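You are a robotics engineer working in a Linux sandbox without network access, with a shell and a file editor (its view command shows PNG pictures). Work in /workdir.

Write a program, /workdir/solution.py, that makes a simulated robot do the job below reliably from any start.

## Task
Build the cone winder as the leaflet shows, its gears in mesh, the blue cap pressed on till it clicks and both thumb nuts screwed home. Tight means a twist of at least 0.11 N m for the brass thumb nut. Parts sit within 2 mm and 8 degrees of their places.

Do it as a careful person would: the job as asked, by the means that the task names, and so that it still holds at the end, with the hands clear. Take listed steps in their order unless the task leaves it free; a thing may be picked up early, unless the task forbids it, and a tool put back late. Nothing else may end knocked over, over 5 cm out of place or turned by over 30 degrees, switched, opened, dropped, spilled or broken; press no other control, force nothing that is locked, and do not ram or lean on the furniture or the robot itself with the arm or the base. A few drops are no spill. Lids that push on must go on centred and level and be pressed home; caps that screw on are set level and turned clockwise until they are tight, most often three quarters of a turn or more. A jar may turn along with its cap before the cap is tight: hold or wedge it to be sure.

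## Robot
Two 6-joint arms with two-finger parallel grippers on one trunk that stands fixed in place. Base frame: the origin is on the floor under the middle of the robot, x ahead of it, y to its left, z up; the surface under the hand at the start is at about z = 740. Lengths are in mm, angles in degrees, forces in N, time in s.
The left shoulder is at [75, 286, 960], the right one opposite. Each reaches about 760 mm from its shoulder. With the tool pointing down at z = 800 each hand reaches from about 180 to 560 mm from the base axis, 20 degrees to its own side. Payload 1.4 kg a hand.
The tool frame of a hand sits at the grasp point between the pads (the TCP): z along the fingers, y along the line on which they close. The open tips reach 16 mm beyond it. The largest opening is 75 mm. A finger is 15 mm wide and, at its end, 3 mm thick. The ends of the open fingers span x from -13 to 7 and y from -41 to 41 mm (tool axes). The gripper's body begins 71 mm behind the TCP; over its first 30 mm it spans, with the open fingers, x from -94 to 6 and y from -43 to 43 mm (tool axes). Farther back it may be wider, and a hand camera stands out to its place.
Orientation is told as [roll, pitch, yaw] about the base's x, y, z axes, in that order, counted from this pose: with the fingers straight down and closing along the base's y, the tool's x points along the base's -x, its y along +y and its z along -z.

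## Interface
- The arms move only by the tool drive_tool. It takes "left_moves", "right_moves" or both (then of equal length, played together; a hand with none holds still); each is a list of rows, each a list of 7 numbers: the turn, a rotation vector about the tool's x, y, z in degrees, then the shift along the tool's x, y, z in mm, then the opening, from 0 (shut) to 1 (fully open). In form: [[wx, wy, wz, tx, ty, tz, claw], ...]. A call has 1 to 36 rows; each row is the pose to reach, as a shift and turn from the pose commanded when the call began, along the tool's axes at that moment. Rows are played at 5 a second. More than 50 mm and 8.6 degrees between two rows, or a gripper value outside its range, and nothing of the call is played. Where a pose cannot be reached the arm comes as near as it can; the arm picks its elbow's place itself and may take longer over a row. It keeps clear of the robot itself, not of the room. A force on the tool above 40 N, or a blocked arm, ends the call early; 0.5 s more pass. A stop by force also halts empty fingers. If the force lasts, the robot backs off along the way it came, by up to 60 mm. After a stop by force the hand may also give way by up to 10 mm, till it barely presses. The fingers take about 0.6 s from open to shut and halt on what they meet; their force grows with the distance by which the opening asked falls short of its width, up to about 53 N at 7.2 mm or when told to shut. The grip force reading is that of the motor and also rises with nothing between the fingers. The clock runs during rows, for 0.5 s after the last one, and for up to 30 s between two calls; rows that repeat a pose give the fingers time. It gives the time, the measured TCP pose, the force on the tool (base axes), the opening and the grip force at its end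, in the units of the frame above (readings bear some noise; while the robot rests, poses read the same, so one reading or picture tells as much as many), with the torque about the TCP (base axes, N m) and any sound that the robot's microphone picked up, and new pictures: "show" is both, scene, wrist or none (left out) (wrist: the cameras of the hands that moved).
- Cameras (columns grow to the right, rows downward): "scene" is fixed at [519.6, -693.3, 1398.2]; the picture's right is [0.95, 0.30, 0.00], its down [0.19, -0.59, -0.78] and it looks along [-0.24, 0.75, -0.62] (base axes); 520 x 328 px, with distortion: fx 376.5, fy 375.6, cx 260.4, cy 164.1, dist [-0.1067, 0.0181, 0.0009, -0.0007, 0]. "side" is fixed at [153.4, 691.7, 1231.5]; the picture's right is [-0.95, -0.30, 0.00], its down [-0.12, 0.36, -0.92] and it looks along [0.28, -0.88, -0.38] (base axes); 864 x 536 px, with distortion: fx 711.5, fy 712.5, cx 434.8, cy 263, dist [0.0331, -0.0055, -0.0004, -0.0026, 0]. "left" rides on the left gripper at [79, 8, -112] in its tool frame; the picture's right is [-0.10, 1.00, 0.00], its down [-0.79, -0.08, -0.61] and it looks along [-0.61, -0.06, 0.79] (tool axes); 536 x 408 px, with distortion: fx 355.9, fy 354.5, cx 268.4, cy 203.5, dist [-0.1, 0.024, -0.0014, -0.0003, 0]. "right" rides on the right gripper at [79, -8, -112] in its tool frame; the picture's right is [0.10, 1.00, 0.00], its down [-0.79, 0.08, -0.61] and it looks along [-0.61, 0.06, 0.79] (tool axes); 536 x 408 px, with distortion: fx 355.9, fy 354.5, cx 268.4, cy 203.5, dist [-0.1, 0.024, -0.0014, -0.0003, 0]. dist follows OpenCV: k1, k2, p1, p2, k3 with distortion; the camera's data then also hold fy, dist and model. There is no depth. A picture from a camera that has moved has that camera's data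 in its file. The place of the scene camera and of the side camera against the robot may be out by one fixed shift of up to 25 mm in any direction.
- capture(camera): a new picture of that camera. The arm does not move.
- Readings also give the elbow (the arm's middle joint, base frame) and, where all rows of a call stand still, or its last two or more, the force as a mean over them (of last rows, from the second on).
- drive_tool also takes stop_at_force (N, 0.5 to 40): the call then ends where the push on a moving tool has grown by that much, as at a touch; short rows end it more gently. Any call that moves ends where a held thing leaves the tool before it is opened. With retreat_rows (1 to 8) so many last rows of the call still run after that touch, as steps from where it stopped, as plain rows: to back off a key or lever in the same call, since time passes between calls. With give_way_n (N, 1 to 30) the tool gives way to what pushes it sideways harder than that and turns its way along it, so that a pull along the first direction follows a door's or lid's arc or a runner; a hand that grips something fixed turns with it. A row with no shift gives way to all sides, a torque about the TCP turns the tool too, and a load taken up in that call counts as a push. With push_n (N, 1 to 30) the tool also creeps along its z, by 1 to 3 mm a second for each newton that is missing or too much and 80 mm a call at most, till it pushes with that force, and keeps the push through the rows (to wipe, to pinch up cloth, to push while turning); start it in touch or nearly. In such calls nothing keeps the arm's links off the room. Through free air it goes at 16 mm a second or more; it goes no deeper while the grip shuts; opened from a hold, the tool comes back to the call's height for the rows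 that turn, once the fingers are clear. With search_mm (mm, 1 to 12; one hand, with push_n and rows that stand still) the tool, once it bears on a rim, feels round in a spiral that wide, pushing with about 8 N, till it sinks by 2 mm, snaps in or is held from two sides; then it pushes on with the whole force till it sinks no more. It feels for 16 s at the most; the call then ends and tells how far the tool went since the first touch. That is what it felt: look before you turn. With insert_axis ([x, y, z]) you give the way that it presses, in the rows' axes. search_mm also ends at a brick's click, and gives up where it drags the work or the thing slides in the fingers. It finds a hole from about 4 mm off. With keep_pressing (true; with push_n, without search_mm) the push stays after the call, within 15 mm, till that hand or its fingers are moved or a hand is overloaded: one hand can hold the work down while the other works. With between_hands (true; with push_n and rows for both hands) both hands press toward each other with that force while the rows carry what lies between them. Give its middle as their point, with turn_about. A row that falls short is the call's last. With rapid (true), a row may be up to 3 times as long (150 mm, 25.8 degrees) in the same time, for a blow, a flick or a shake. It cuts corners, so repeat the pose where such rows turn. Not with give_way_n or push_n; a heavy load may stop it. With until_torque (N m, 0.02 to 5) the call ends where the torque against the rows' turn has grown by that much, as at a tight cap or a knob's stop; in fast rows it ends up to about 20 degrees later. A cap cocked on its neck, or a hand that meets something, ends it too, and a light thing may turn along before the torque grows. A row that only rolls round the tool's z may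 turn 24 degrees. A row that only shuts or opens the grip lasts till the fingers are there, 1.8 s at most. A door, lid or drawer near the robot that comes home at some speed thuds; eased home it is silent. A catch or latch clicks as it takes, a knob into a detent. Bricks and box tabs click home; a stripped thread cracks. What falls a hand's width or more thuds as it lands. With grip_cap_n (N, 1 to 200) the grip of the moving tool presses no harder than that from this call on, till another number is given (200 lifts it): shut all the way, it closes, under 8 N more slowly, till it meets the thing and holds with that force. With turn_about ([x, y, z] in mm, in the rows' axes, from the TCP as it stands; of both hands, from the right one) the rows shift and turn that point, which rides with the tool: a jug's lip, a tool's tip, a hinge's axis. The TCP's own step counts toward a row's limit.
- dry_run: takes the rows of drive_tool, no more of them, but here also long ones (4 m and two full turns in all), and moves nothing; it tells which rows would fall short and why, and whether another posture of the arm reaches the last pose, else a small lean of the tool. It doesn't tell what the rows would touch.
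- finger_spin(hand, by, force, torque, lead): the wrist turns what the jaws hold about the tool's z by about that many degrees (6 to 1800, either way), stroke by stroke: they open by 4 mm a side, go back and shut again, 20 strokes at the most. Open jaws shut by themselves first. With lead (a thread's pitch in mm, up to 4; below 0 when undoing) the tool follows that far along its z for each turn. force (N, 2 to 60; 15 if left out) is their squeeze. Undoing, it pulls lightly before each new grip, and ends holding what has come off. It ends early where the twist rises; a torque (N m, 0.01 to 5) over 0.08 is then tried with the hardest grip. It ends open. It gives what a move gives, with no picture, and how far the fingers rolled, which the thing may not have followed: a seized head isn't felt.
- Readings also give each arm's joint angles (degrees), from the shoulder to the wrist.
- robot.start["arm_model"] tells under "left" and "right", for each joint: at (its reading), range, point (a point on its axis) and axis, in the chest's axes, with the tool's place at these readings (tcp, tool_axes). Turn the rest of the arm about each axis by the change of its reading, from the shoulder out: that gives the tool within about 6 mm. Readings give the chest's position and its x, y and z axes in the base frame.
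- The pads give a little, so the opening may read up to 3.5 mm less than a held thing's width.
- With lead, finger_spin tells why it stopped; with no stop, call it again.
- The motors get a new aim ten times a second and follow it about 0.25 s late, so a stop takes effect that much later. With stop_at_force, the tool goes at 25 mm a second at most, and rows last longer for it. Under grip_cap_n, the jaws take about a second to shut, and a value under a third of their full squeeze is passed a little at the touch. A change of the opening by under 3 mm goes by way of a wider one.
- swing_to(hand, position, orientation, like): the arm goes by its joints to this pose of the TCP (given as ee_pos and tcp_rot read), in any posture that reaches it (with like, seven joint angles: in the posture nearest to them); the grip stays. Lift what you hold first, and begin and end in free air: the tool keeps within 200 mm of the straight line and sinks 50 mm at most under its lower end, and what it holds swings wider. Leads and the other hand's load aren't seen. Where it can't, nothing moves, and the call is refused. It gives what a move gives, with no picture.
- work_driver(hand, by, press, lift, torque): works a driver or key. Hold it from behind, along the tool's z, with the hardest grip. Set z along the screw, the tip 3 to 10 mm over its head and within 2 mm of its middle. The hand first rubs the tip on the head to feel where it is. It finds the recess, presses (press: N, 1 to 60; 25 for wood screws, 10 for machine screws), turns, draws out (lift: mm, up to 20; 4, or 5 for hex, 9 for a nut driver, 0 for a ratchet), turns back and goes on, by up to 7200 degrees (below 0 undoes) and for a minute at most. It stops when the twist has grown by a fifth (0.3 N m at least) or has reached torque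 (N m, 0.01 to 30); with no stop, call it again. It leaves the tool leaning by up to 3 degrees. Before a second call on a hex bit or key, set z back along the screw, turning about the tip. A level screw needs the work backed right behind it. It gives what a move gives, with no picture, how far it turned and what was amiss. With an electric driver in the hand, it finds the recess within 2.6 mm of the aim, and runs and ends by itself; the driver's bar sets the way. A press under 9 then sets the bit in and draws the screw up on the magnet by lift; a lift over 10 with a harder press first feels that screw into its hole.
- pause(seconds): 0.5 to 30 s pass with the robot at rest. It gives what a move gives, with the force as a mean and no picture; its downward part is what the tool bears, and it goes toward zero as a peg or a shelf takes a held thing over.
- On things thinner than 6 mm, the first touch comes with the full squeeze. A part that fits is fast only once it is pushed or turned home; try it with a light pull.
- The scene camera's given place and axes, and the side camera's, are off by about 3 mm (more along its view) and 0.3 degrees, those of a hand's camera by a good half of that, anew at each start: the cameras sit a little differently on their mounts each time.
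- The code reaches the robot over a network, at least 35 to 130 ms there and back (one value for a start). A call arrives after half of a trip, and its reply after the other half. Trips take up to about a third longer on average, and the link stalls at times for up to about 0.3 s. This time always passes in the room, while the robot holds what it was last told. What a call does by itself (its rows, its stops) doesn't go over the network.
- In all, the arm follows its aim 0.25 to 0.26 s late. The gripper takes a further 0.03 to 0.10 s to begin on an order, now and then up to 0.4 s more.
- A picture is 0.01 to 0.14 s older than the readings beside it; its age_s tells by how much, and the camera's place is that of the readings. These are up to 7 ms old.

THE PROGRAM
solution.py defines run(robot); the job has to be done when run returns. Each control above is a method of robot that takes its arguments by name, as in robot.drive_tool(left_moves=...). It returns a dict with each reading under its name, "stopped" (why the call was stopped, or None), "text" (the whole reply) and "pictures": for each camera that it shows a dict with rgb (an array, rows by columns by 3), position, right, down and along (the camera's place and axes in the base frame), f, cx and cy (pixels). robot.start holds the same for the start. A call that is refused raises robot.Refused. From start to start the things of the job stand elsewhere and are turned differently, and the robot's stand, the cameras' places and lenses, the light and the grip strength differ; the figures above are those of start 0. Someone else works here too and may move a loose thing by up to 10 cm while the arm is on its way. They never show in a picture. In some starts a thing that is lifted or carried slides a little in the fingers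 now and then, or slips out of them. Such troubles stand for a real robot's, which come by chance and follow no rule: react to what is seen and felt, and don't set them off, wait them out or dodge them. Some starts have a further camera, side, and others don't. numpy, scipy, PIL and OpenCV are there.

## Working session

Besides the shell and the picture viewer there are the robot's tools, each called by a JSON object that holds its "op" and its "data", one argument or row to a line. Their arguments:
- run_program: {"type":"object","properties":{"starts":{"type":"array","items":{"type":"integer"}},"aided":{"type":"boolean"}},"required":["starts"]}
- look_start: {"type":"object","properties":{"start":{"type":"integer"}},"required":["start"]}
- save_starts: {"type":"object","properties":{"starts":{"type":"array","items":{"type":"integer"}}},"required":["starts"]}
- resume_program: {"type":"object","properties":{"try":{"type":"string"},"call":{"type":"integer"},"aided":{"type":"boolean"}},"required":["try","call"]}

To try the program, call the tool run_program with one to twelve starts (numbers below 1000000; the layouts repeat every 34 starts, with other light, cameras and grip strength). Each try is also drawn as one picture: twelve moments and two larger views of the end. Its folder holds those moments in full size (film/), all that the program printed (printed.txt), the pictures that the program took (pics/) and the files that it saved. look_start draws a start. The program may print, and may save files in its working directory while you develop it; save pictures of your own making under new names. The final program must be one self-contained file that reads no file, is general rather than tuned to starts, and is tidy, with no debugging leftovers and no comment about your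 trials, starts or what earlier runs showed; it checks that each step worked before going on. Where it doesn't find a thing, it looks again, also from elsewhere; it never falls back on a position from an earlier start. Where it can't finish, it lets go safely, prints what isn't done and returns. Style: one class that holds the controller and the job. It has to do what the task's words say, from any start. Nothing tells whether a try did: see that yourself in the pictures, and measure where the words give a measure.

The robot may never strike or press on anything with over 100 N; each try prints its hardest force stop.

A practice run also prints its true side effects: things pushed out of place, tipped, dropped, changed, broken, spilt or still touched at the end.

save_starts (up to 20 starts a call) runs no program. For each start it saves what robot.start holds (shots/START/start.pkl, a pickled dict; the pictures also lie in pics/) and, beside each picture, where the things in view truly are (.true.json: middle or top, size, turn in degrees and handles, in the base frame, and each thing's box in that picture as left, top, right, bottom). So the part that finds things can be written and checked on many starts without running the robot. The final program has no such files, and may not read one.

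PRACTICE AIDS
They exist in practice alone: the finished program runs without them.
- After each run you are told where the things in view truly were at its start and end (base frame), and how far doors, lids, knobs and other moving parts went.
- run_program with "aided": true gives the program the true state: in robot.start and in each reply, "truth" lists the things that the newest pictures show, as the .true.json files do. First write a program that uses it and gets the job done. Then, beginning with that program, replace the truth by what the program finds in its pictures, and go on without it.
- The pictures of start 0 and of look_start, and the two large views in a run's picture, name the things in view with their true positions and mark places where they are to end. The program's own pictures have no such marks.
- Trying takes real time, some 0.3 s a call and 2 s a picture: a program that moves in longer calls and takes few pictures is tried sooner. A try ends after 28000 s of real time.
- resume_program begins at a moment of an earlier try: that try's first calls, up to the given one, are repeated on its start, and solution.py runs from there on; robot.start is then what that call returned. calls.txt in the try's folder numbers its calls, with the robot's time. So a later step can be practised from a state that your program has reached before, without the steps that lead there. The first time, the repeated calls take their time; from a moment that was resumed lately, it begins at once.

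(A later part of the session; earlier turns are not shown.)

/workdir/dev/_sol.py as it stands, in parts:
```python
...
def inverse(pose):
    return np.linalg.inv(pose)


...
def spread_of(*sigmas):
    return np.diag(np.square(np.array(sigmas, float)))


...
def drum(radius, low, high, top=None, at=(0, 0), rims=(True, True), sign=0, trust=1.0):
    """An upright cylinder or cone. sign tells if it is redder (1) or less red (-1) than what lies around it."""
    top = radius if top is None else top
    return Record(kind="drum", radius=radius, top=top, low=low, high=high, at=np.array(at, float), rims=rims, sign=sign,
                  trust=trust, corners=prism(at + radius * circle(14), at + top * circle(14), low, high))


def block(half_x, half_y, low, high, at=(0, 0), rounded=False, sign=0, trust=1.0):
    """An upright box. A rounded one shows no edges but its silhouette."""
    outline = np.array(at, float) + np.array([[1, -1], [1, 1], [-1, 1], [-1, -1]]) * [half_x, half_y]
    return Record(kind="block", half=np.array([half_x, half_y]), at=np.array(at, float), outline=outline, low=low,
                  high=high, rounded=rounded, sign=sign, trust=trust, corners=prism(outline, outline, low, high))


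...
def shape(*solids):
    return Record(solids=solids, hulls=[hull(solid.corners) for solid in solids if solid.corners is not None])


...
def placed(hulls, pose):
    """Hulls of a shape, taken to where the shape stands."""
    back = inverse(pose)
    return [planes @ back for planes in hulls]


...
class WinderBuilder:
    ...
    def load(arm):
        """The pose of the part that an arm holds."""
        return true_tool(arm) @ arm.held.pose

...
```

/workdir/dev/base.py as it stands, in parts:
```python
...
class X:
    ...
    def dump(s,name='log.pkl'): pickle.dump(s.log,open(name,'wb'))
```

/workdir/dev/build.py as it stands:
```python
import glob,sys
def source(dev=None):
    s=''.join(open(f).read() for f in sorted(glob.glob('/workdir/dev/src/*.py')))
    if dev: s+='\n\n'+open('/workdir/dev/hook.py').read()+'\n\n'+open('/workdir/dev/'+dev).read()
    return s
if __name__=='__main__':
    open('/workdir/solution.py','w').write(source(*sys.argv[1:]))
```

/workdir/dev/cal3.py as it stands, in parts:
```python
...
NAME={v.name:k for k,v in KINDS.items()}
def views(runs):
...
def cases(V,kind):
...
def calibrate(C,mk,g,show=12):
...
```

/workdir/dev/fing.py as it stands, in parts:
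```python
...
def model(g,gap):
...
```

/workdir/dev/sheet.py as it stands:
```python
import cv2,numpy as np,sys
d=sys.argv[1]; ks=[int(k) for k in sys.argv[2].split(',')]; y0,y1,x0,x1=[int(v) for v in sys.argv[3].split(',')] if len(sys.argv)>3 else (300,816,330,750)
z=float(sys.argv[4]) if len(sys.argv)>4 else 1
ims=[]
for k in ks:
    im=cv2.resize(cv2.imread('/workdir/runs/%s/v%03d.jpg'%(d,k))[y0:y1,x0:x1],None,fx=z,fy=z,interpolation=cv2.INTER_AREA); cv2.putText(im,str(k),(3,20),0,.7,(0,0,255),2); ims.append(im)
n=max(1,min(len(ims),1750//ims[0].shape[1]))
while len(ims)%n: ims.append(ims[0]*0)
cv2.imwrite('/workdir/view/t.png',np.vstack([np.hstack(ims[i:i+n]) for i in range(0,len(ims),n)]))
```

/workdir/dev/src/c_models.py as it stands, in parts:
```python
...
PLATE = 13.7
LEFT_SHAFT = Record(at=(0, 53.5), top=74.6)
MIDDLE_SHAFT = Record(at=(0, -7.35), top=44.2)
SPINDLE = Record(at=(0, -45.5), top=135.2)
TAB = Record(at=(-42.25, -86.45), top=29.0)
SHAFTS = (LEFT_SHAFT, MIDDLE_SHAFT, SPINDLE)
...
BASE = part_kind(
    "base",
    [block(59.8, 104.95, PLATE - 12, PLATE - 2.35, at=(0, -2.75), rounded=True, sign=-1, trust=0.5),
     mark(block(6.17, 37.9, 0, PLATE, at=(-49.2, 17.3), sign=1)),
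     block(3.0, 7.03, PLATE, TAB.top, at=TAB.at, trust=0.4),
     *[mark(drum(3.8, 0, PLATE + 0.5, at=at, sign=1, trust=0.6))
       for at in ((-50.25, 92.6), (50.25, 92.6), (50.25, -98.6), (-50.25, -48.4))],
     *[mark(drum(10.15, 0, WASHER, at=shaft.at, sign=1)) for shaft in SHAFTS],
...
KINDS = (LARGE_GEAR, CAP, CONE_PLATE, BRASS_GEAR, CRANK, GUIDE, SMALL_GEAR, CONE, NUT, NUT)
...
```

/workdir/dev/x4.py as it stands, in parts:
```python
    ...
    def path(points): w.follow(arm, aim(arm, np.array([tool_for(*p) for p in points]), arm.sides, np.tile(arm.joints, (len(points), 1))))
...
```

```bash
cd /workdir/runs; p(){ echo "== $1"; awk -v a=$2 -v b=$3 '{n=substr($1,2)+0} n>=a&&n<=b' 023_start$1/log.txt | sed 's/  */ /g' | cut -c1-170; }; p 43 0 50; p 36 33 42; p 44 98 110; p 45 30 38; p 47 90 100; p 48 10 16
```

```text
== 43
[3 5/23] look 1 r [ 376.9 -134. 961.2] h26.3 t-7.8 base True 0.81 140 [14.8 6.5 7.1 0.9 -1.9 -0.4] sd [0.3 0.3 0.5]
[6 13/42] look 2 l [390.9 63.1 953.9] h-36.1 t-6.3 base True 0.73 132 [ 17.4 -24.2 12.6 -2.9 -3. 1.1] sd [0.3 0.3 0.6]
[8 34/143] look 3 l [309.8 120.9 935.2] h-34.6 t6.0 base False 0.63 13 [-3.3 -2.5 -1. -0.1 0.2 -0.2] sd [0.5 0.5 0.9]
[11 44/158] look 4 r [ 323.1 -212.6 942.8] h17.1 t4.5 base True 0.81 103 [-1.7 -1.5 -2.1 -0.3 0. 0. ] sd [0.4 0.5 0.6]
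[13 46/163] look 5 r [ 428.7 -250. 957.7] h6.7 t-5.6 base True 0.78 104 [-2.2 -0.5 -1.2 -0.1 0.1 0.1] sd [0.2 0.3 0.5]
[15 50/170] look 6 r [275.9 -65. 948. ] h35.1 t1.0 base True 0.80 91 [ 1. 1.5 0.9 0.3 -0.1 -0.1] sd [0.4 0.2 0.6]
[18 56/179] look 7 l [420.9 164.7 964.4] h-19.0 t-10.2 base True 0.69 127 [-0.9 2.7 -4.2 0.5 -0.1 -0. ] sd [0.2 0.4 0.6]
[20 60/184] look 8 l [289. 3.3 943.1] h-34.9 t0.3 base True 0.79 96 [-0.3 -3.1 0.4 -0.3 -0.1 0. ] sd [0.4 0.2 0.6]
[23 67/193] look 9 r [ 434.1 -141.7 975.8] h21.8 t-15.4 base True 0.78 130 [ 0.1 -1.4 -0.5 -0.1 0.1 -0.1] sd [0.2 0.2 0.4]
[26 74/202] look 10 l [441.5 76.4 967.9] h-29.4 t-15.4 base True 0.68 110 [-1.1 -1.5 -0.6 -0.1 0.2 -0.1] sd [0.2 0.3 0.5]
[26 74/203] CHECKPOINT survey
[26 74/203] STEP small gear
[26 74/204] plan small gear right 15.00 0.00 0.00 0.97
[29 82/212] look 11 r [ 402.3 -202.6 824.8] h-0.2 t-14.9 base True 0.77 97 [-2.8 0.3 -0.3 -0. 0.1 0.1] sd [0.3 0.2 0.3]
[29 82/212] located 0.57 [-0.2 0.1 0.5 0.1 -0.1 -0.1] T408,-204,762 y-84 t0 f740
[33 86/217] look 12 r [ 402.1 -201.9 770.2] h-0.0 t-14.9 base True 0.73 63 [-0.6 0.9 1.5 0.1 -0.2 0.1] sd [0.3 0.3 0.2]
[33 86/217] at grip 0.56 [-0.6 0.4 0.3 0.2 -0.1 0. ]
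[36 88/221] look 13 r [ 399.1 -203.1 786.4] h-0.1 t-14.3 base True 0.71 75 [ 0.6 0.3 1.1 0.1 -0.2 0. ] sd [0.3 0.2 0.2]
[36 88/221] held 21.30 0.51 91.31 [0.3 0. 0.4 0. 0.1 0.3] T406,-205,778 y-84 t1 f756
[38 92/228] look 14 r [458.1 -72.1 919.3] h0.3 t-14.7 base True 0.74 102 [-1.7 0.2 -0.6 -0. 0.2 -0. ] sd [0.2 0.1 0.3]
[38 92/228] held 21.30 0.54 95.70 [ 0. 0.1 0.1 -0.1 -0.3 0.3] T466,-74,909 y-83 t1 f887
[41 96/233] hole 0 0 [-0.3 0.5] [-0.1 -0.3] 9.59
[43 100/238] lowered to 49.90 [-0.6 0.2 2.6 -0. 0.1 -0.1] [-0.1, 0.0, -0.6] 21.90
[47 105/244] look 15 r [451. -71.4 866.4] h-0.4 t-15.4 base True 0.76 121 [-0.2 1.1 0.4 0.1 -0.1 0. ] sd [0.1 0.1 0.2]
[47 105/245] seated small gear 0.59 93.48 [-0.4 -0.1 1.1 -0.3 -0.3 8.3] T465,-73,778 y-82 t0 f756
[47 105/245] CHECKPOINT small_gear
[47 105/245] STEP brass gear
[49 109/250] look 16 r [451.1 -74.9 864.7] h31.6 t-9.5 base True 0.78 173 [-2.4 6.4 1.2 0.6 0.3 0.2] sd [0.1 0.1 0.2]
[49 109/251] seated brass gear 0.10 14.99 [-0.2 -0.5 2.4 0. -0. 4.5] T501,-189,749 y-89 t0 f740
[50 112/253] ROBOT ['stopped in row 6 (right hand): the arm was blocked (hand on something outside); the commanded pose is now the ']
[50 112/253] TROUBLE the right hand was held up
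== 36
[34 75/221] look 10 r [ 552.9 -185.6 840.2] h-0.1 t-30.4 base True 0.78 149 [ 0.7 0.8 1.1 0.1 -0.1 0.1] sd [0.1 0.1 0.1]
[34 75/222] seated small gear 0.56 102.49 [-0.5 -0. 0.7 0. -0.1 23.3] T565,-173,778 y-67 t0 f756
[34 75/222] CHECKPOINT small_gear
[34 75/222] STEP brass gear
[34 75/223] plan brass gear right 40.00 -12.00 -4.72 8.18
[36 81/230] look 11 r [ 629.8 -338.2 802.2] h-11.9 t-40.3 base False 0.24 2 [ 0.3 0.1 0.3 0. -0. -0. ] sd [0.7 0.8 0.5]
[36 81/230] located 0.06 [-0.3 0. -0.1 -0. -0. 1.5] T557,-302,750 y-93 t0 f740
[36 81/230] TROUBLE the brass gear isn't where it was
[40 87/237] look 12 r [ 510.5 -158. 883.2] h16.4 t-20.6 base True 0.80 176 [-0.1 -0.3 -0. -0. 0. 0. ] sd [0.2 0.1 0.2]
[40 87/238] seated brass gear 0.10 15.79 [ 0.1 -0.8 3. 0. 0. 1.6] T551,-300,749 y-94 t0 f740
[42 89/241] look 13 r [ 384.9 -130.5 964.7] h26.5 t-9.9 base True 0.82 118 [ 0.7 -1. 0.3 -0. -0.1 -0.1] sd [0.3 0.2 0.4]
== 44
[100 179/366] look 23 l [542.3 31.5 839.7] h-5.7 t-37.3 base True 0.73 93 [-1.8 -1.5 -0.9 -0.1 0.1 -0.1] sd [0.2 0.1 0.1]
[100 179/366] seated large gear 0.68 235.72 [ -0.5 -0. 0.7 -0. 0.3 -90.6] T565,26,779 y-91 t0 f756
[100 179/366] CHECKPOINT large_gear
[100 179/366] STEP crank
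[102 181/369] look 24 l [514.8 55.4 890.5] h-27.4 t-25.3 base True 0.81 131 [-1.6 -0.6 -1. -0.1 0.4 -0. ] sd [0.2 0.2 0.2]
[102 181/369] square 0.70 -90.64 T565,26,779 y-91 t0 f756
[102 181/371] plan crank left 30.00 0.00 1.75 1.19
[104 185/374] look 25 l [423.3 174.6 835.2] h-0.4 t-29.4 base True 0.75 78 [ 1.6 1.8 -0.1 0.1 -0.1 0.2] sd [0.5 0.4 0.3]
[104 185/374] located 0.08 [ 0.9 0.4 0.1 -0. 0. 1.8] T527,133,766 y-114 t0 f740
[104 185/374] TROUBLE the crank isn't where it was
[108 190/380] look 26 l [487.2 71.8 923.9] h-27.2 t-25.3 base True 0.82 121 [-1. -1.8 0.1 -0.1 0.1 -0.2] sd [0.2 0.2 0.3]
[108 190/380] seated crank 0.22 36.22 [ 0. -0.1 4. -0.6 0.2 2.3] T527,133,766 y-114 t0 f740
== 45
[31 78/216] look 9 r [ 458.8 -121.4 859.5] h-0.1 t-14.5 base True 0.76 130 [ 0.1 0.6 0. 0. -0. 0. ] sd [0.1 0.1 0.2]
[31 78/218] seated small gear 0.52 81.81 [-0.4 0. 1.1 -0.4 -0.2 67.9] T465,-122,778 y-112 t0 f756
[31 78/218] CHECKPOINT small_gear
[31 78/218] STEP brass gear
[31 78/220] plan brass gear right 10.00 6.00 73.62 1.85
[33 84/227] look 10 r [ 530.3 -261.7 802.9] h5.7 t-10.0 base True 0.70 20 [-0.8 0.2 -0.4 -0. 0. 0.1] sd [0.5 0.4 0.7]
[33 84/227] located 0.09 [-0.5 -0.4 0.1 0. -0. -0.3] T494,-294,750 y-68 t0 f740
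[33 84/227] TROUBLE the brass gear isn't where it was
[37 91/235] look 11 r [453.6 -79.7 855. ] h28.0 t-5.6 base True 0.77 173 [ 0. 0. 0.2 0.1 0.1 -0. ] sd [0.1 0.1 0.2]
[37 91/235] seated brass gear 0.09 15.74 [-0.3 0.2 -0.6 -0. -0. 0.5] T473,-315,749 y-67 t0 f740
== 47
[91 160/348] look 22 l [479.3 23.4 826.2] h-5.5 t-14.4 base True 0.74 105 [-1.1 -0.5 -0.8 -0.1 -0. -0.1] sd [0.1 0.1 0.1]
[91 160/348] seated large gear 0.72 276.42 [ -0.4 0.2 0.7 0. -0.1 -90.3] T465,26,779 y-90 t0 f756
[91 160/348] CHECKPOINT large_gear
[91 160/348] STEP crank
[93 162/352] look 23 l [477.4 24.1 831.1] h-31.1 t-17.4 base True 0.73 143 [-5.2 -1.5 1.7 -0.1 0.4 -0.4] sd [0.1 0.1 0.2]
[93 162/352] square 0.73 -90.23 T465,26,779 y-90 t0 f756
[93 162/353] plan crank left 10.00 0.00 1.72 0.18
[95 167/358] look 24 l [361.3 208.3 839.6] h-1.4 t-10.7 base True 0.85 52 [ 0.2 -0.1 0.1 0. 0. -0. ] sd [0.5 0.4 0.4]
[95 167/358] located 0.05 [ 1.1 0.5 0. 0. -0. 0.3] T399,175,767 y-140 t0 f740
[95 167/358] TROUBLE the crank isn't where it was
[99 172/364] look 25 l [434.1 41.8 908.6] h-33.9 t-15.2 base True 0.82 133 [ 1.4 0.5 -0.4 0.1 -0.1 0.2] sd [0.1 0.2 0.3]
[99 172/364] seated crank 0.18 34.23 [-0. -0.4 10.3 -0.3 0. 1.5] T434,165,766 y-148 t0 f740
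== 48
[11 45/131] look 4 r [ 324.7 -212.8 941.3] h17.3 t4.9 base True 0.85 86 [-2.3 2. 0.4 0.3 0.1 -0.1] sd [0.4 0.5 0.7]
[11 45/134] CHECKPOINT survey
[11 45/134] STEP small gear
[11 45/141] plan small gear right 15.00 0.00 0.00 1.05
[13 49/146] look 5 r [ 433.2 -209.1 826. ] h0.5 t-14.5 base True 0.72 85 [-2. -0.6 -0.2 -0.1 -0.2 0.2] sd [0.3 0.3 0.3]
[13 49/147] located 0.02 [-0.2 -0.6 0. -0. 0. 0.1] T389,-172,762 y-102 t0 f740
[13 49/147] TROUBLE the small gear isn't where it was
```

```bash
cd /workdir/dev; python sheet.py 023_start43 1,4,5,16 0,816,0,1072 0.75; python - <<'E'
from lib import *
S,L=pickle.load(open('/workdir/runs/023_start43/log.pkl','rb'))
for i in (46,47,48,49,50,51):
    n,kw,r=L[i]
    print(i+1,n,{k:(np.round(v,1).tolist() if 'moves' in k else v) for k,v in kw.items()}); print('   ',r.get('right_ee_pos'),r.get('right_tcp_rot'),r.get('right_force'),r.get('stopped'))
V=pickle.load(open('/workdir/runs/023_start43/views.pkl','rb'))
for n,p in V[10]['parts']: print(n,None if p is None else p[:3,3])
print([(t['name'],t['centre']) for t in S['truth']])
E
```

```text
47 capture {'camera': 'right'}
    None None None None
48 drive_tool {'right_moves': [[-0.8, -1.9, 0.4, -15.4, 0.4, -34.1, 0.0], [-0.8, -1.9, 0.4, -20.7, 0.3, -52.6, 0.0], [-1.4, -0.5, -3.4, -16.0, 4.1, -48.6, 0.0], [-2.0, 0.8, -7.2, -11.3, 7.9, -44.7, 0.0], [-3.5, 1.9, -13.8, -7.4, 13.9, -45.7, 0.0], [-5.1, 2.9, -20.5, -3.8, 19.9, -46.6, 0.0], [-6.8, 3.8, -27.2, -0.4, 25.9, -47.4, 0.0], [-8.6, 4.6, -33.8, 2.7, 32.0, -48.1, 0.0], [-8.5, 4.9, -33.8, 9.8, 30.9, -29.5, 0.0], [-8.5, 4.9, -33.8, 14.4, 30.7, -15.2, 0.0], [-8.5, 4.9, -33.8, 19.0, 30.4, -1.0, 0.0]]}
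    [455.3, -64.7, 868.0] [-3.2, -12.1, 32.1] [8.8, -3.7, 7.7] None
49 capture {'camera': 'right'}
    None None None None
50 drive_tool {'right_moves': [[1.7, -0.6, 0.9, -5.2, -15.2, -19.6, 0.0], [3.4, -1.2, 1.7, -10.3, -30.5, -39.1, 0.0], [3.4, -1.2, 1.7, -14.7, -30.4, -61.2, 0.0], [2.2, 1.4, 4.3, 5.9, -36.8, -75.9, 0.0], [1.3, 3.0, 6.2, 21.7, -41.1, -94.4, 0.0], [0.4, 4.5, 8.1, 38.3, -44.6, -112.5, 0.0]]}
    [458.0, -71.0, 869.1] [0.4, -12.6, 28.1] [-1.6, -1.0, 0.4] stopped in row 6 (right hand): the arm was blocked (hand on something outside); the commanded pose is now the measured one
51 drive_tool {'right_moves': [[-0.0, -0.0, -0.0, -0.0, 0.0, 0.0, 0.3]], 'grip_cap_n': 200}
    [454.2, -72.8, 868.9] [0.3, -11.6, 28.2] [-1.2, -1.3, -0.4] None
52 drive_tool {'right_moves': [[-0.8, 0.1, 0.4, -1.3, 5.1, -14.6, 0.3], [-0.8, 0.1, 0.4, -3.3, 5.1, -24.4, 0.3], [-0.8, 0.1, 0.4, -5.4, 5.2, -34.2, 0.3], [-0.8, 0.1, 0.4, -6.7, 5.2, -40.7, 0.3], [-0.8, 0.1, 0.4, -7.4, 5.3, -44.0, 0.3]]}
    [449.3, -72.0, 909.6] [0.9, -11.0, 28.0] [-1.7, -1.3, -1.8] None
large gear [514.75 176.55 740.  ]
blue cap [336.66  17.38 740.  ]
cone plate [ 305.96 -107.84  740.  ]
brass gear None
crank [365.34 141.43 740.  ]
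yarn guide [ 462.3  -287.82  740.  ]
small gear [ 402.6  -201.73  740.46]
cone [ 311.8  -246.05  740.  ]
thumb nut [ 498.49 -191.19  740.  ]
thumb nut [337.04  83.79 740.  ]
[('large gear wheel', [521.0, 173.0, 763.0]), ('brass gear wheel', [501.0, -189.0, 749.0]), ('small gear wheel', [408.0, -204.0, 762.0]), ('crank handle', [377.0, 165.0, 766.0]), ('cone plate', [316.0, -113.0, 746.0]), ('winding cone', [323.0, -249.0, 770.0]), ('yarn guide', [467.0, -287.0, 787.0]), ('brass thumb nut', [343.0, 82.0, 747.0]), ('brass thumb nut', [275.0, -6.0, 747.0]), ('blue cap', [342.0, 17.0, 747.0]), ('black peg', [380.0, 265.0, 761.0]), ('black peg', [420.0, 265.0, 761.0]), ('black peg', [380.0, 305.0, 761.0]), ('black peg', [460.0, 265.0, 761.0]), ('black peg', [420.0, 305.0, 761.0]), ('black peg', [380.0, 345.0, 761.0])]
```

View /workdir/view/t.png

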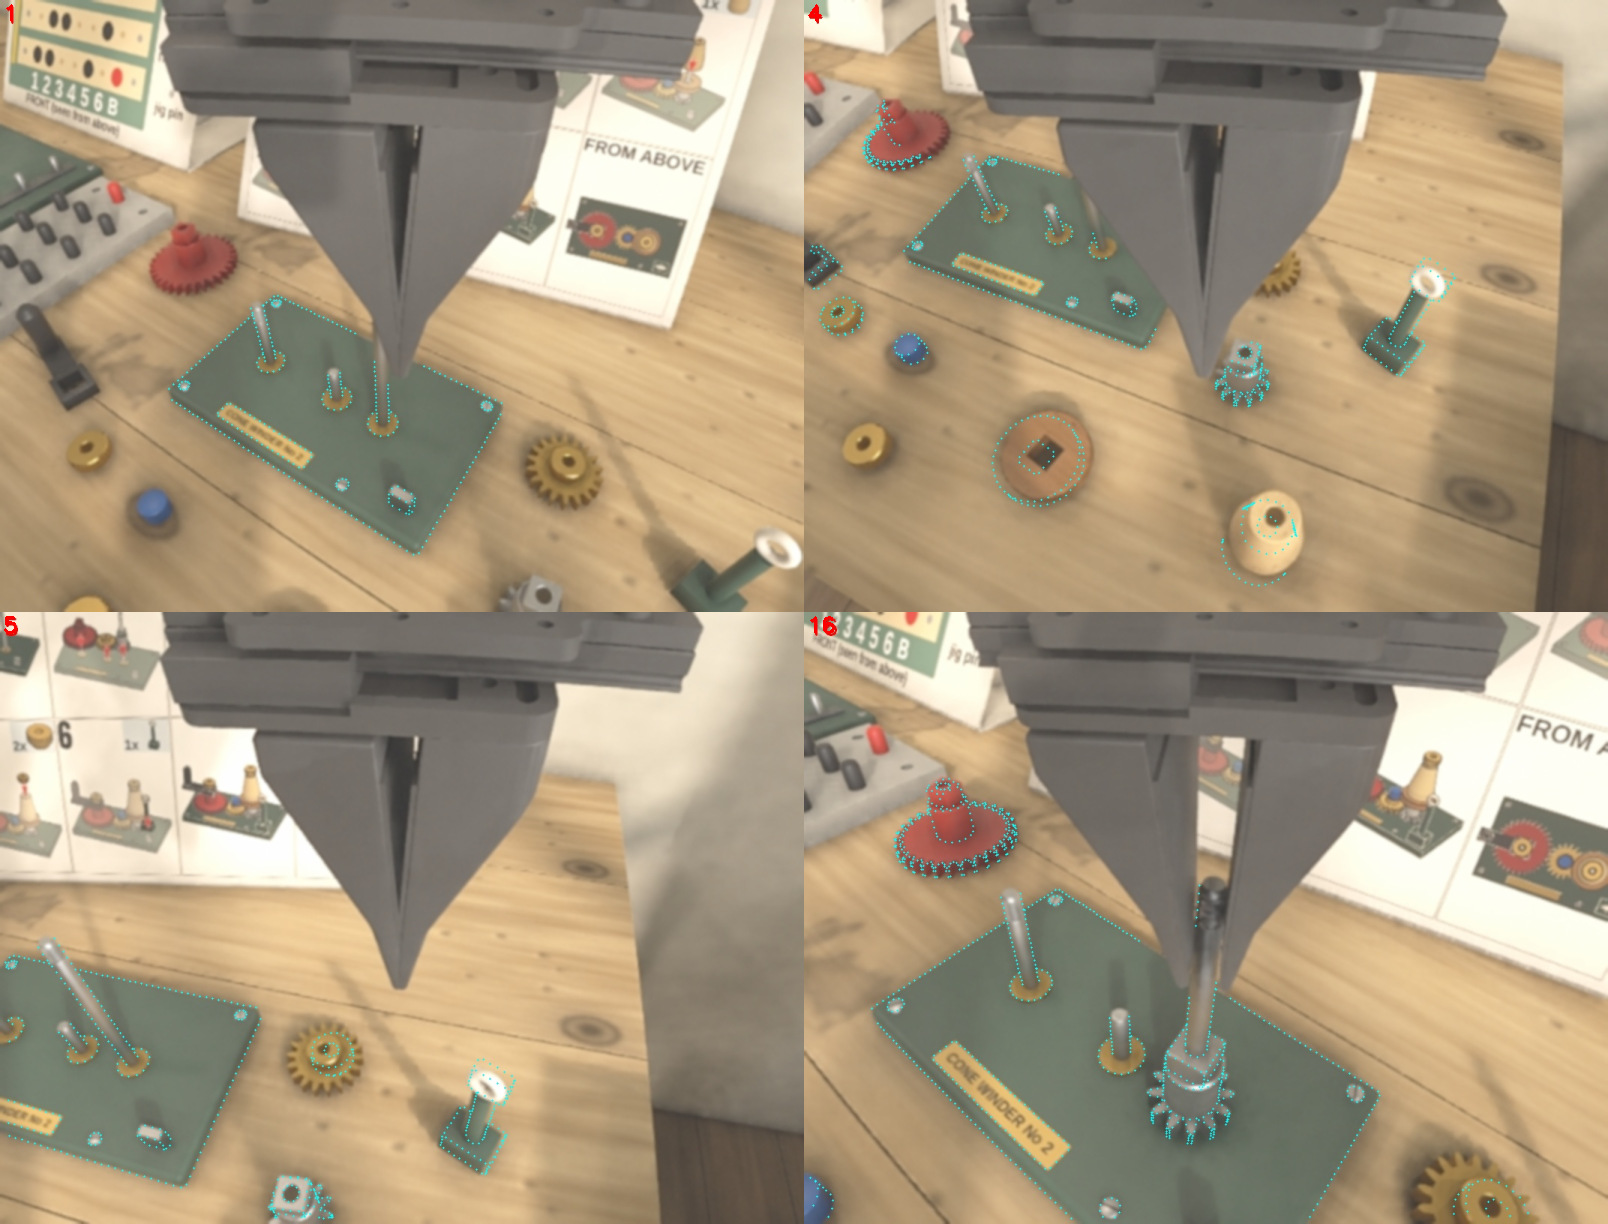

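```bash
cd /workdir/runs; p(){ echo "== $1"; awk -v a=$2 -v b=$3 '{n=substr($1,2)+0} n>=a&&n<=b' 023_start$1/log.txt | sed 's/  */ /g; s/ sd \[.*//' | cut -c1-150; }; p 39 238 250; p 40 13 26; p 49 38 66; p 49 108 125; p 47 134 165
```

```text
== 39
[239 372/633] look 58 r [471.9 -75.1 914.3] h-0.2 t-13.9 base True 0.83 34 [-0.6 -0. -0.3 -0. 0.1 0. ]
[239 372/633] seated thumb nut 0.61 52.59 [ -0.6 -0.1 1. 0. -0.1 -66.3] T465,-72,878 y-168 t0 f870;465,26,818 y-113 t0 f810
[239 372/633] CHECKPOINT nut_over_the_cone
[239 372/633] STEP yarn guide
[239 372/635] plan yarn guide right 0.00 80.98 -82.00 2.25
[241 377/640] look 59 r [ 269.1 -192.9 875.4] h80.8 t-0.0 base True 0.78 48 [ 0.5 -1.1 -0.1 0. -0. -0.1]
[241 377/641] located 0.52 [ 0.8 -1.6 0.4 0. -0. 0.2] T264,-193,787 y-107 t0 f740
[245 382/646] look 60 r [ 269.9 -195.5 799. ] h80.9 t0.1 base True 0.59 16 [-0.6 -0.2 -0.8 -0. 0.1 0. ]
[245 382/646] at grip 0.55 [ 0.4 0.1 -0.3 0.1 -0.1 0.3]
[248 385/650] look 61 r [ 271.4 -195. 818.8] h81.0 t-0.1 base True 0.61 22 [-0.4 -0.6 -0.9 -0. 0.1 -0. ]
[248 385/650] held 9.80 0.35 30.13 [ 0.4 -2.1 -0.6 -1.7 -0.1 0.4] T266,-192,798 y-108 t1 f751
[248 385/652] wider 0.58 51.89 [ 0.1 0.7 -7.7 1.9 0.7 -0.4]
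[248 385/652] TROUBLE the yarn guide slid in the fingers
[248 385/652] set down [ 271.3 -195.3] 0.00
[249 387/655] lowered to -1 [ 2.5 0.4 2.3 0.4 -0.2 -0.1] [0.9, -0.8, 3.6] 9.80
== 40
[13 54/191] look 5 r [ 392.6 -183.2 825.9] h-0.2 t-14.4 base True 0.74 112 [-0.7 -0.7 -0.7 -0. -0.1 0.1]
[13 54/191] located 0.53 [-0.1 -1.1 0.8 0. -0.1 0.1] T389,-179,762 y-81 t0 f740
[18 58/197] look 6 r [ 392.4 -185.6 770.5] h-0.2 t-14.6 base True 0.69 66 [-0.4 0.7 0.7 0.1 -0.2 0.1]
[18 58/197] at grip 0.46 [ 0.8 1.8 0.5 0.2 -0.4 0.2]
[21 61/201] look 7 r [ 392.2 -185.6 789. ] h-0.2 t-14.7 base True 0.71 83 [ 0.2 0.5 0.7 0. -0.1 0.1]
[21 61/201] held 20.80 0.47 87.41 [-0.3 0.1 -0.1 -0.1 0.1 0.3] T389,-181,780 y-80 t0 f758
[23 64/209] look 8 r [469.1 -77.2 916.1] h-0.4 t-14.8 base True 0.74 103 [-0.6 -1.5 -0.9 -0.1 0.2 -0. ]
[23 64/209] held 20.10 0.27 48.26 [ 0.3 -0.5 -0.1 -0. -0.5 1.9] T464,-73,906 y-71 t0 f884
[23 64/209] wider 0.31 62.82 [-4.8 0.2 0.2 -0. 3.7 0.4]
[24 64/211] look 9 r [469. -77.2 916.1] h-0.4 t-14.8 base True 0.74 102 [-0. 0.1 0.1 0. 0. 0. ]
[24 64/211] held 20.10 0.27 48.59 [ 0.4 -0.5 -0.1 0. -0.6 1.9] T464,-73,906 y-71 t0 f884
[24 64/212] wider 0.31 62.88 [-4.9 0.1 0.1 -0. 3.8 0.3]
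[24 64/212] TROUBLE the small gear can't be made out in the fingers
[24 64/212] set down [ 456. -181.] 3.50
[26 71/222] lowered to -1 [ 0.6 -0.3 2. -0. -0.1 -0.1] [-1.1, 0.3, 1.2] 20.10
== 49
[39 83/225] look 12 r [ 545.2 -192.9 803. ] h-0.1 t-15.4 base True 0.76 28 [-1.3 0. -1.2 -0.1 0.1 0.1]
[39 83/225] located 0.65 [ 0.9 0.2 0.4 -0. -0.1 0.2] T554,-192,749 y-105 t0 f740
[44 88/232] look 13 r [ 544.2 -193. 767.3] h-0.0 t-14.6 base True 0.73 29 [-0.2 0.4 0.1 -0. -0. 0. ]
[44 88/232] at grip 0.57 [ 0.7 0.4 1.2 0.2 -0.4 0.1]
[48 92/239] look 14 r [ 541.7 -192.9 780.6] h-0.2 t-13.7 base True 0.74 29 [ 0.6 0.2 1. 0. -0.1 0. ]
[48 92/239] held 19.80 0.29 58.87 [-0. 0. 0.2 -0.2 -0.1 0.8] T551,-192,762 y-115 t1 f752
[48 92/239] wider 0.31 65.15 [-2.8 -0.1 2.6 -0.4 0.9 0.1]
[48 92/239] TROUBLE the brass gear slid in the fingers
[48 92/239] set down [ 543.4 -192.9] 0.00
[49 94/243] lowered to -1 [ 1.1 -0.5 2.8 0.1 -0.3 -0. ] [-0.8, -0.4, 0.2] 19.80
[51 96/247] plan brass gear right 15.00 6.00 81.23 5.83
[53 98/250] look 15 r [ 544.1 -192.6 800.9] h5.4 t-15.4 base True 0.76 31 [-1.1 0.4 -0.6 -0. 0.1 0.1]
[53 98/250] located 0.64 [ 1.4 -0.2 0.7 -0. -0. 10.8] T552,-192,749 y-115 t0 f740
[57 102/255] look 16 r [ 542.7 -193.1 769.3] h6.1 t-14.9 base True 0.78 33 [ 0.1 -0.1 0.2 0. -0. 0. ]
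[57 102/255] at grip 0.60 [ 0.4 -0.2 -0.8 0.2 -0.1 -0.1]
[61 106/262] look 17 r [ 540.3 -193.5 781.7] h6.3 t-14.1 base True 0.78 33 [ 0.2 0. 0.3 0. -0. 0. ]
[61 106/262] held 19.90 0.31 67.08 [ 0.1 0.2 0.2 -0. -0.3 -0.8] T550,-192,762 y-105 t1 f752
[61 106/263] wider 0.32 67.67 [ 1.3 0.3 -0.8 -0.3 -0.6 -0.8]
[63 112/275] look 18 r [512.2 -37.3 834.7] h72.5 t-14.3 base True 0.69 129 [-7.3 2.5 -2. 0.7 1. 0. ]
[63 112/275] held 19.90 0.30 50.02 [ 0.2 -0.1 0. 0.1 -0.2 -0.5] T515,-32,812 y-38 t1 f802
[64 112/277] look 19 r [511.1 -36.4 833.9] h72.4 t-14.4 base False 0.22 38 [-1.5 0.3 0.1 0.1 -0.1 -0.1]
[64 112/277] held 19.90 0.28 47.32 [ 0.1 0.5 -0.4 0.3 -0.2 -0.1] T513,-32,811 y-38 t1 f801
[64 112/277] TROUBLE the brass gear can't be made out in the fingers
[64 112/277] set down [392.4 -27.4] 4.01
[66 118/284] lowered to -1 [-1.7 -0.1 4.5 -0. 0.4 -0.4] [-0.8, -0.1, 3.2] 19.90
== 49
[108 178/368] look 30 l [502.3 25.9 856.1] h-3.1 t-24.4 base True 0.68 67 [ 0.3 0.4 0.3 -0.2 0.2 -0.1]
[108 178/369] held 25.50 0.62 248.09 [-0.1 0. 0.1 0.1 0. 0.1] T512,25,847 y-90 t0 f824
[112 183/375] hole 0 0 [-1.4 -0.6] [-1.5 -1.3] 9.11
[114 186/378] lowered to 28.90 [-1.6 -1.9 2.6 -0.6 0.3 -0.3] [0.4, -0.5, -2.8] 25.80
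[115 187/380] lowered to 16.90 [-1.6 -2.3 1.7 -0.5 0.1 -0.3] [0.9, -0.5, -2.8] 25.80
[116 188/381] lowered to 14.90 [-1.7 -1.4 2.1 -0.3 0.2 -1. ] [-4.3, 2.2, -3.1] 25.80
[120 193/387] look 31 l [502. 27.5 829.7] h-3.8 t-25.8 base True 0.71 79 [-0.9 -2.5 0.2 -0.2 -0.1 -0.3]
[120 193/388] seated large gear 0.71 267.99 [-0.5 0. 1. 0.2 0.1 89. ] T515,26,779 y-91 t0 f756
[120 193/388] CHECKPOINT large_gear
[120 193/388] STEP crank
[121 195/391] ROBOT ['stopped in row 5 (left hand): the held thing left the tool; the commanded pose is now the measured one']
[121 195/391] TROUBLE the left hand was held up
[125 199/395] look 32 l [469.6 42.6 882.5] h-31.0 t-19.5 base True 0.80 139 [-0.3 -0.2 -0.4 0. 0. -0. ]
[125 199/395] square 0.68 172.97 T515,26,779 y-91 t0 f756
[125 199/397] plan crank left 15.00 84.00 -88.79 3.21
== 47
[135 235/449] look 35 r [246.1 122.8 796.5] h78.0 t-10.1 base False 0.00 0 [0. 0. 0. 0. 0. 0.]
[135 235/449] located 0.36 [ 0.5 4.6 0.2 0. -0. -0. ] T235,127,747 y-113 t0 f740
[141 241/455] look 36 r [243.8 127.8 763.6] h77.9 t-9.6 base False 0.00 0 [0. 0. 0. 0. 0. 0.]
[141 241/455] at grip 0.25 [ 1.2 2.7 -3.3 0.4 -0.3 0.1]
[141 241/455] TROUBLE the blue cap isn't between the fingers
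[143 244/460] plan blue cap right 10.00 72.00 54.00 4.30
[145 247/462] look 37 r [246.1 134. 793.4] h72.4 t-11.1 base False 0.00 0 [0. 0. 0. 0. 0. 0.]
[145 247/462] located 0.32 [ 0.1 -1.2 0.2 0. 0. 0. ] T235,127,747 y-113 t0 f740
[149 251/467] look 38 r [244.8 128.4 763.9] h71.8 t-10.0 base False 0.00 0 [0. 0. 0. 0. 0. 0.]
[149 251/467] at grip 0.24 [ 2.7 1.8 -3.4 -0. -0.1 0.2]
[149 251/467] TROUBLE the blue cap isn't between the fingers
[151 253/471] plan blue cap right 10.00 72.00 54.00 4.30
[153 256/473] look 39 r [246.9 130.1 795. ] h71.7 t-10.4 base False 0.00 0 [0. 0. 0. 0. 0. 0.]
[153 256/474] located 0.34 [ 0. -0.2 0.2 0. 0. 0. ] T235,127,747 y-113 t0 f740
[159 261/480] look 40 r [244.5 128.1 763.8] h72.0 t-10.1 base False 0.00 0 [0. 0. 0. 0. 0. 0.]
[159 261/480] at grip 0.27 [ 2.2 1.8 -3.2 -0.1 0. 0. ]
[163 265/486] look 41 r [242.8 128.4 780. ] h72.3 t-9.9 base False 0.00 0 [0. 0. 0. 0. 0. 0.]
[163 265/486] held 16.80 0.28 9.26 [ 0.1 -0. 0. 0.3 -0.1 -0. ] T231,128,763 y-113 t1 f756
[163 265/486] TROUBLE the blue cap slid in the fingers
[163 265/486] set down [263. 120.5] 0.74
[165 268/490] lowered to -1 [ 1. 1.9 2.7 0.4 -0.3 0.1] [-0.4, -0.2, 1.1] 16.80
```

```bash
cd /workdir/dev; python - <<'E'
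import re
s=open('src/c_models.py').read()
s=s.replace("LEFT_SHAFT = Record(at=(0, 53.5), top=74.6)","LEFT_SHAFT = Record(at=(0, 53.3), top=74.6)")
s=s.replace("at=(0, -7.35)","at=(0, -7.33)").replace("at=(0, -45.5), top=135.2","at=(0, -45.35), top=135.0").replace("at=(-42.25, -86.45)","at=(-42.1, -86.15)")
s=s.replace("block(59.8, 104.95,","block(59.6, 104.6,").replace("block(6.17, 37.9, 0, PLATE, at=(-49.2, 17.3)","block(6.15, 37.75, 0, PLATE, at=(-49.0, 17.25)")
s=s.replace("((-50.25, 92.6), (50.25, 92.6), (50.25, -98.6), (-50.25, -48.4))","((-50.05, 92.3), (50.05, 92.3), (50.05, -98.25), (-50.05, -48.25))")
open('src/c_models.py','w').write(s)
s=open('cal3.py').read()
s=s.replace("""            yield v
""","""            bl=[h for n,p in r['parts'] if p is not None and not (r['held'] and r['held'][0]==n) for h in placed(KINDS[NAME[n]].model.hulls,p)]
            if r['held']: bl+=placed(KINDS[NAME[r['held'][0]]].model.hulls,r['held'][1])
            f=fit(v,BASE.model,r['base'],spread_of(1.5,1.5,1.5,.25,.25,.25),(3,2,2),bl)
            if f.count<40: continue
            v.eye=r['base']@inverse(f.pose)@v.eye; v.basefit=f
            yield v
""")
open('cal3.py','w').write(s)
E
export OMP_NUM_THREADS=1 OPENBLAS_NUM_THREADS=1; sed -i 's/Pool(4)/Pool(2)/' ev1.py; time python ev1.py 022 023; python - <<'E'
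import sys; sys.path.insert(0,'/workdir/dev')
from common import pickle
S,L=pickle.load(open('/workdir/runs/023_start43/log.pkl','rb'))
for t in S['truth'][:10]: print(t['name'],t['size'],t['foot_top_z'])
E
```

```text
blue cap    held   n= 23 d149 ray 2.1±1.6 up -0.6±0.6 side -0.1±0.3 sup 0.69 sd 1.3
blue cap    loose  n= 16 d170 ray -1.9±3.2 up -0.9±0.5 side -0.7±0.9 sup 0.67 sd 1.4
blue cap    seated n=149 d186 ray -3.8±1.3 up -0.6±0.3 side -0.7±0.2 sup 0.67 sd 1.8
brass gear  held   n= 19 d151 ray -0.6±0.6 up 0.7±0.6 side -0.0±0.3 sup 0.59 sd 0.4
brass gear  loose  n= 29 d210 ray -0.3±0.6 up 0.2±0.3 side 0.3±0.6 sup 0.62 sd 0.9
brass gear  seated n=196 d204 ray -0.3±0.6 up 0.4±0.3 side -0.4±0.4 sup 0.64 sd 0.8
cone        held   n= 17 d134 ray -0.3±0.8 up 0.5±0.5 side -0.1±0.3 sup 0.57 sd 0.3
cone        loose  n= 29 d154 ray -0.7±1.2 up -0.3±0.6 side 0.2±0.4 sup 0.47 sd 0.4
cone        seated n= 80 d184 ray -0.4±0.6 up 0.8±0.3 side -0.3±0.2 sup 0.71 sd 0.6
cone plate  held   n= 41 d149 ray -0.3±0.6 up -0.1±0.5 side -0.2±0.4 sup 0.66 sd 0.4
cone plate  loose  n= 31 d168 ray -1.3±1.0 up 0.2±0.4 side -0.1±0.6 sup 0.56 sd 0.5
cone plate  seated n=126 d214 ray -3.9±2.1 up -0.1±0.3 side -0.2±0.5 sup 0.58 sd 0.7
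crank       held   n= 27 d159 ray -2.0±0.6 up 0.2±0.4 side -0.5±0.2 sup 0.50 sd 0.3
crank       loose  n= 21 d196 ray -2.5±0.9 up -0.1±0.6 side -0.2±0.4 sup 0.59 sd 0.4
crank       seated n=137 d160 ray -2.1±2.1 up 1.4±0.6 side -0.7±0.6 sup 0.53 sd 0.9
large gear  held   n= 21 d145 ray -0.3±0.5 up 0.1±0.2 side -0.7±0.4 sup 0.66 sd 0.1
large gear  loose  n= 14 d192 ray 0.3±0.7 up -0.1±0.3 side -0.5±0.5 sup 0.66 sd 0.3
large gear  seated n=190 d194 ray -0.2±0.4 up 0.2±0.3 side -0.0±0.2 sup 0.70 sd 0.3
small gear  held   n= 47 d145 ray -0.8±0.9 up 0.5±0.4 side -0.0±0.4 sup 0.56 sd 0.4
small gear  loose  n= 32 d165 ray -1.0±0.7 up 0.2±0.2 side -0.0±0.5 sup 0.58 sd 0.5
small gear  seated n=218 d174 ray -1.4±1.0 up 0.1±0.3 side -0.0±0.4 sup 0.58 sd 0.8
thumb nut   held   n= 24 d147 ray 0.2±1.1 up 0.2±0.5 side -0.4±0.4 sup 0.64 sd 0.8
thumb nut   loose  n= 96 d191 ray 0.7±1.7 up 0.1±0.5 side -0.3±0.5 sup 0.57 sd 1.3
thumb nut   seated n=126 d150 ray -0.6±0.4 up 0.2±0.3 side 0.0±0.3 sup 0.67 sd 0.6
yarn guide  held   n= 22 d130 ray -1.4±1.6 up 0.7±0.7 side -0.2±0.4 sup 0.55 sd 0.8
yarn guide  loose  n= 42 d189 ray -0.8±1.2 up -0.1±0.3 side 0.1±0.4 sup 0.66 sd 0.9
yarn guide  seated n=  4 d188 ray -2.0±0.3 up 0.3±0.1 side 0.0±0.1 sup 0.52 sd 1.6
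large gear wheel [80.0, 79.0, 46.0] [740.0, 785.0]
brass gear wheel [49.0, 50.0, 19.0] [740.0, 759.0]
small gear wheel [34.0, 34.0, 44.0] [740.0, 783.0]
crank handle [76.0, 27.0, 53.0] [740.0, 793.0]
cone plate [53.0, 53.0, 12.0] [740.0, 752.0]
winding cone [40.0, 40.0, 60.0] [740.0, 800.0]
yarn guide [30.0, 22.0, 94.0] [740.0, 833.0]
brass thumb nut [27.0, 27.0, 15.0] [740.0, 755.0]
brass thumb nut [27.0, 27.0, 15.0] [740.0, 755.0]
blue cap [18.0, 18.0, 14.0] [740.0, 753.0]
real	0m28.172s
user	0m51.789s
sys	0m2.197s
```

```bash
cd /workdir/dev; cat > ev2.py <<'E'
from cal3 import *
import os
runs=sorted(d for d in os.listdir('/workdir/runs') if d[:3] in ('022','023'))
def collect(kinds,cap=8):
    out={k.name:[] for k in kinds}
    for d in runs:
        V=list(views([d]))
        for k in kinds:
            C=cases(V,k)
            for c in C:
                v=c[0]; c.append('held' if v.r['held'] and v.r['held'][0]==k.name else 'loose' if c[1][2,3]<741 else 'seated')
            for st in ('held','loose','seated'):
                D=[c for c in C if c[5]==st and np.linalg.norm(c[1][:3,3]-c[0].eye[:3,3])<200]
                D=sorted(D,key=lambda c:c[0].r['n'])[:{'held':2,'loose':2,'seated':2}[st]]
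                for c in D:
                    v=c[0]; out[k.name].append([Record(smooth=v.smooth.astype(np.float16),lens=v.lens,eye=v.eye,blockers=v.blockers,run=v.run,r={q:v.r[q] for q in ('n','side')},tones=None,ridges=None)]+c[1:])
    return out
o=collect([CAP,CRANK,CONE_PLATE,SMALL_GEAR,GUIDE])
for k,v in o.items(): pickle.dump(v,open('/tmp/c_%s.pkl'%k,'wb')); print(k,len(v))
E
export OMP_NUM_THREADS=1 OPENBLAS_NUM_THREADS=1; python ev2.py; cat > ev3.py <<'E'
from cal3 import *
import cal3,io,contextlib
def get(name,states):
    C=[c for c in pickle.load(open('/tmp/c_%s.pkl'%name,'rb')) if c[5] in states]
    for c in C: c[0].smooth=c[0].smooth.astype(np.float32)
    return [c[:5] for c in C]
def cal(C,mk,g):
    b=io.StringIO()
    with contextlib.redirect_stdout(b): g=calibrate(C,mk,g)
    print(len(C),b.getvalue().split('\n')[0]); return g
if __name__=='__main__':
  for st in (('held',),('loose',),('seated',),('held','loose','seated')):
    cal(get('blue cap',st),lambda g:shape(drum(g['r'],g['lo'],g['h'],g['r2'])),dict(r=8.5,r2=8.5,lo=0,h=12.8))
E
python ev3.py
```

```text
blue cap 41
crank 48
cone plate 66
small gear 83
yarn guide 23
13 {'r': 8.89, 'r2': 8.54, 'lo': 0.03, 'h': 12.11}
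9 {'r': 8.85, 'r2': 8.82, 'lo': 0.16, 'h': 12.0}
19 {'r': 8.98, 'r2': 8.95, 'lo': -0.65, 'h': 11.2}
41 {'r': 8.92, 'r2': 8.88, 'lo': -0.28, 'h': 11.62}
```

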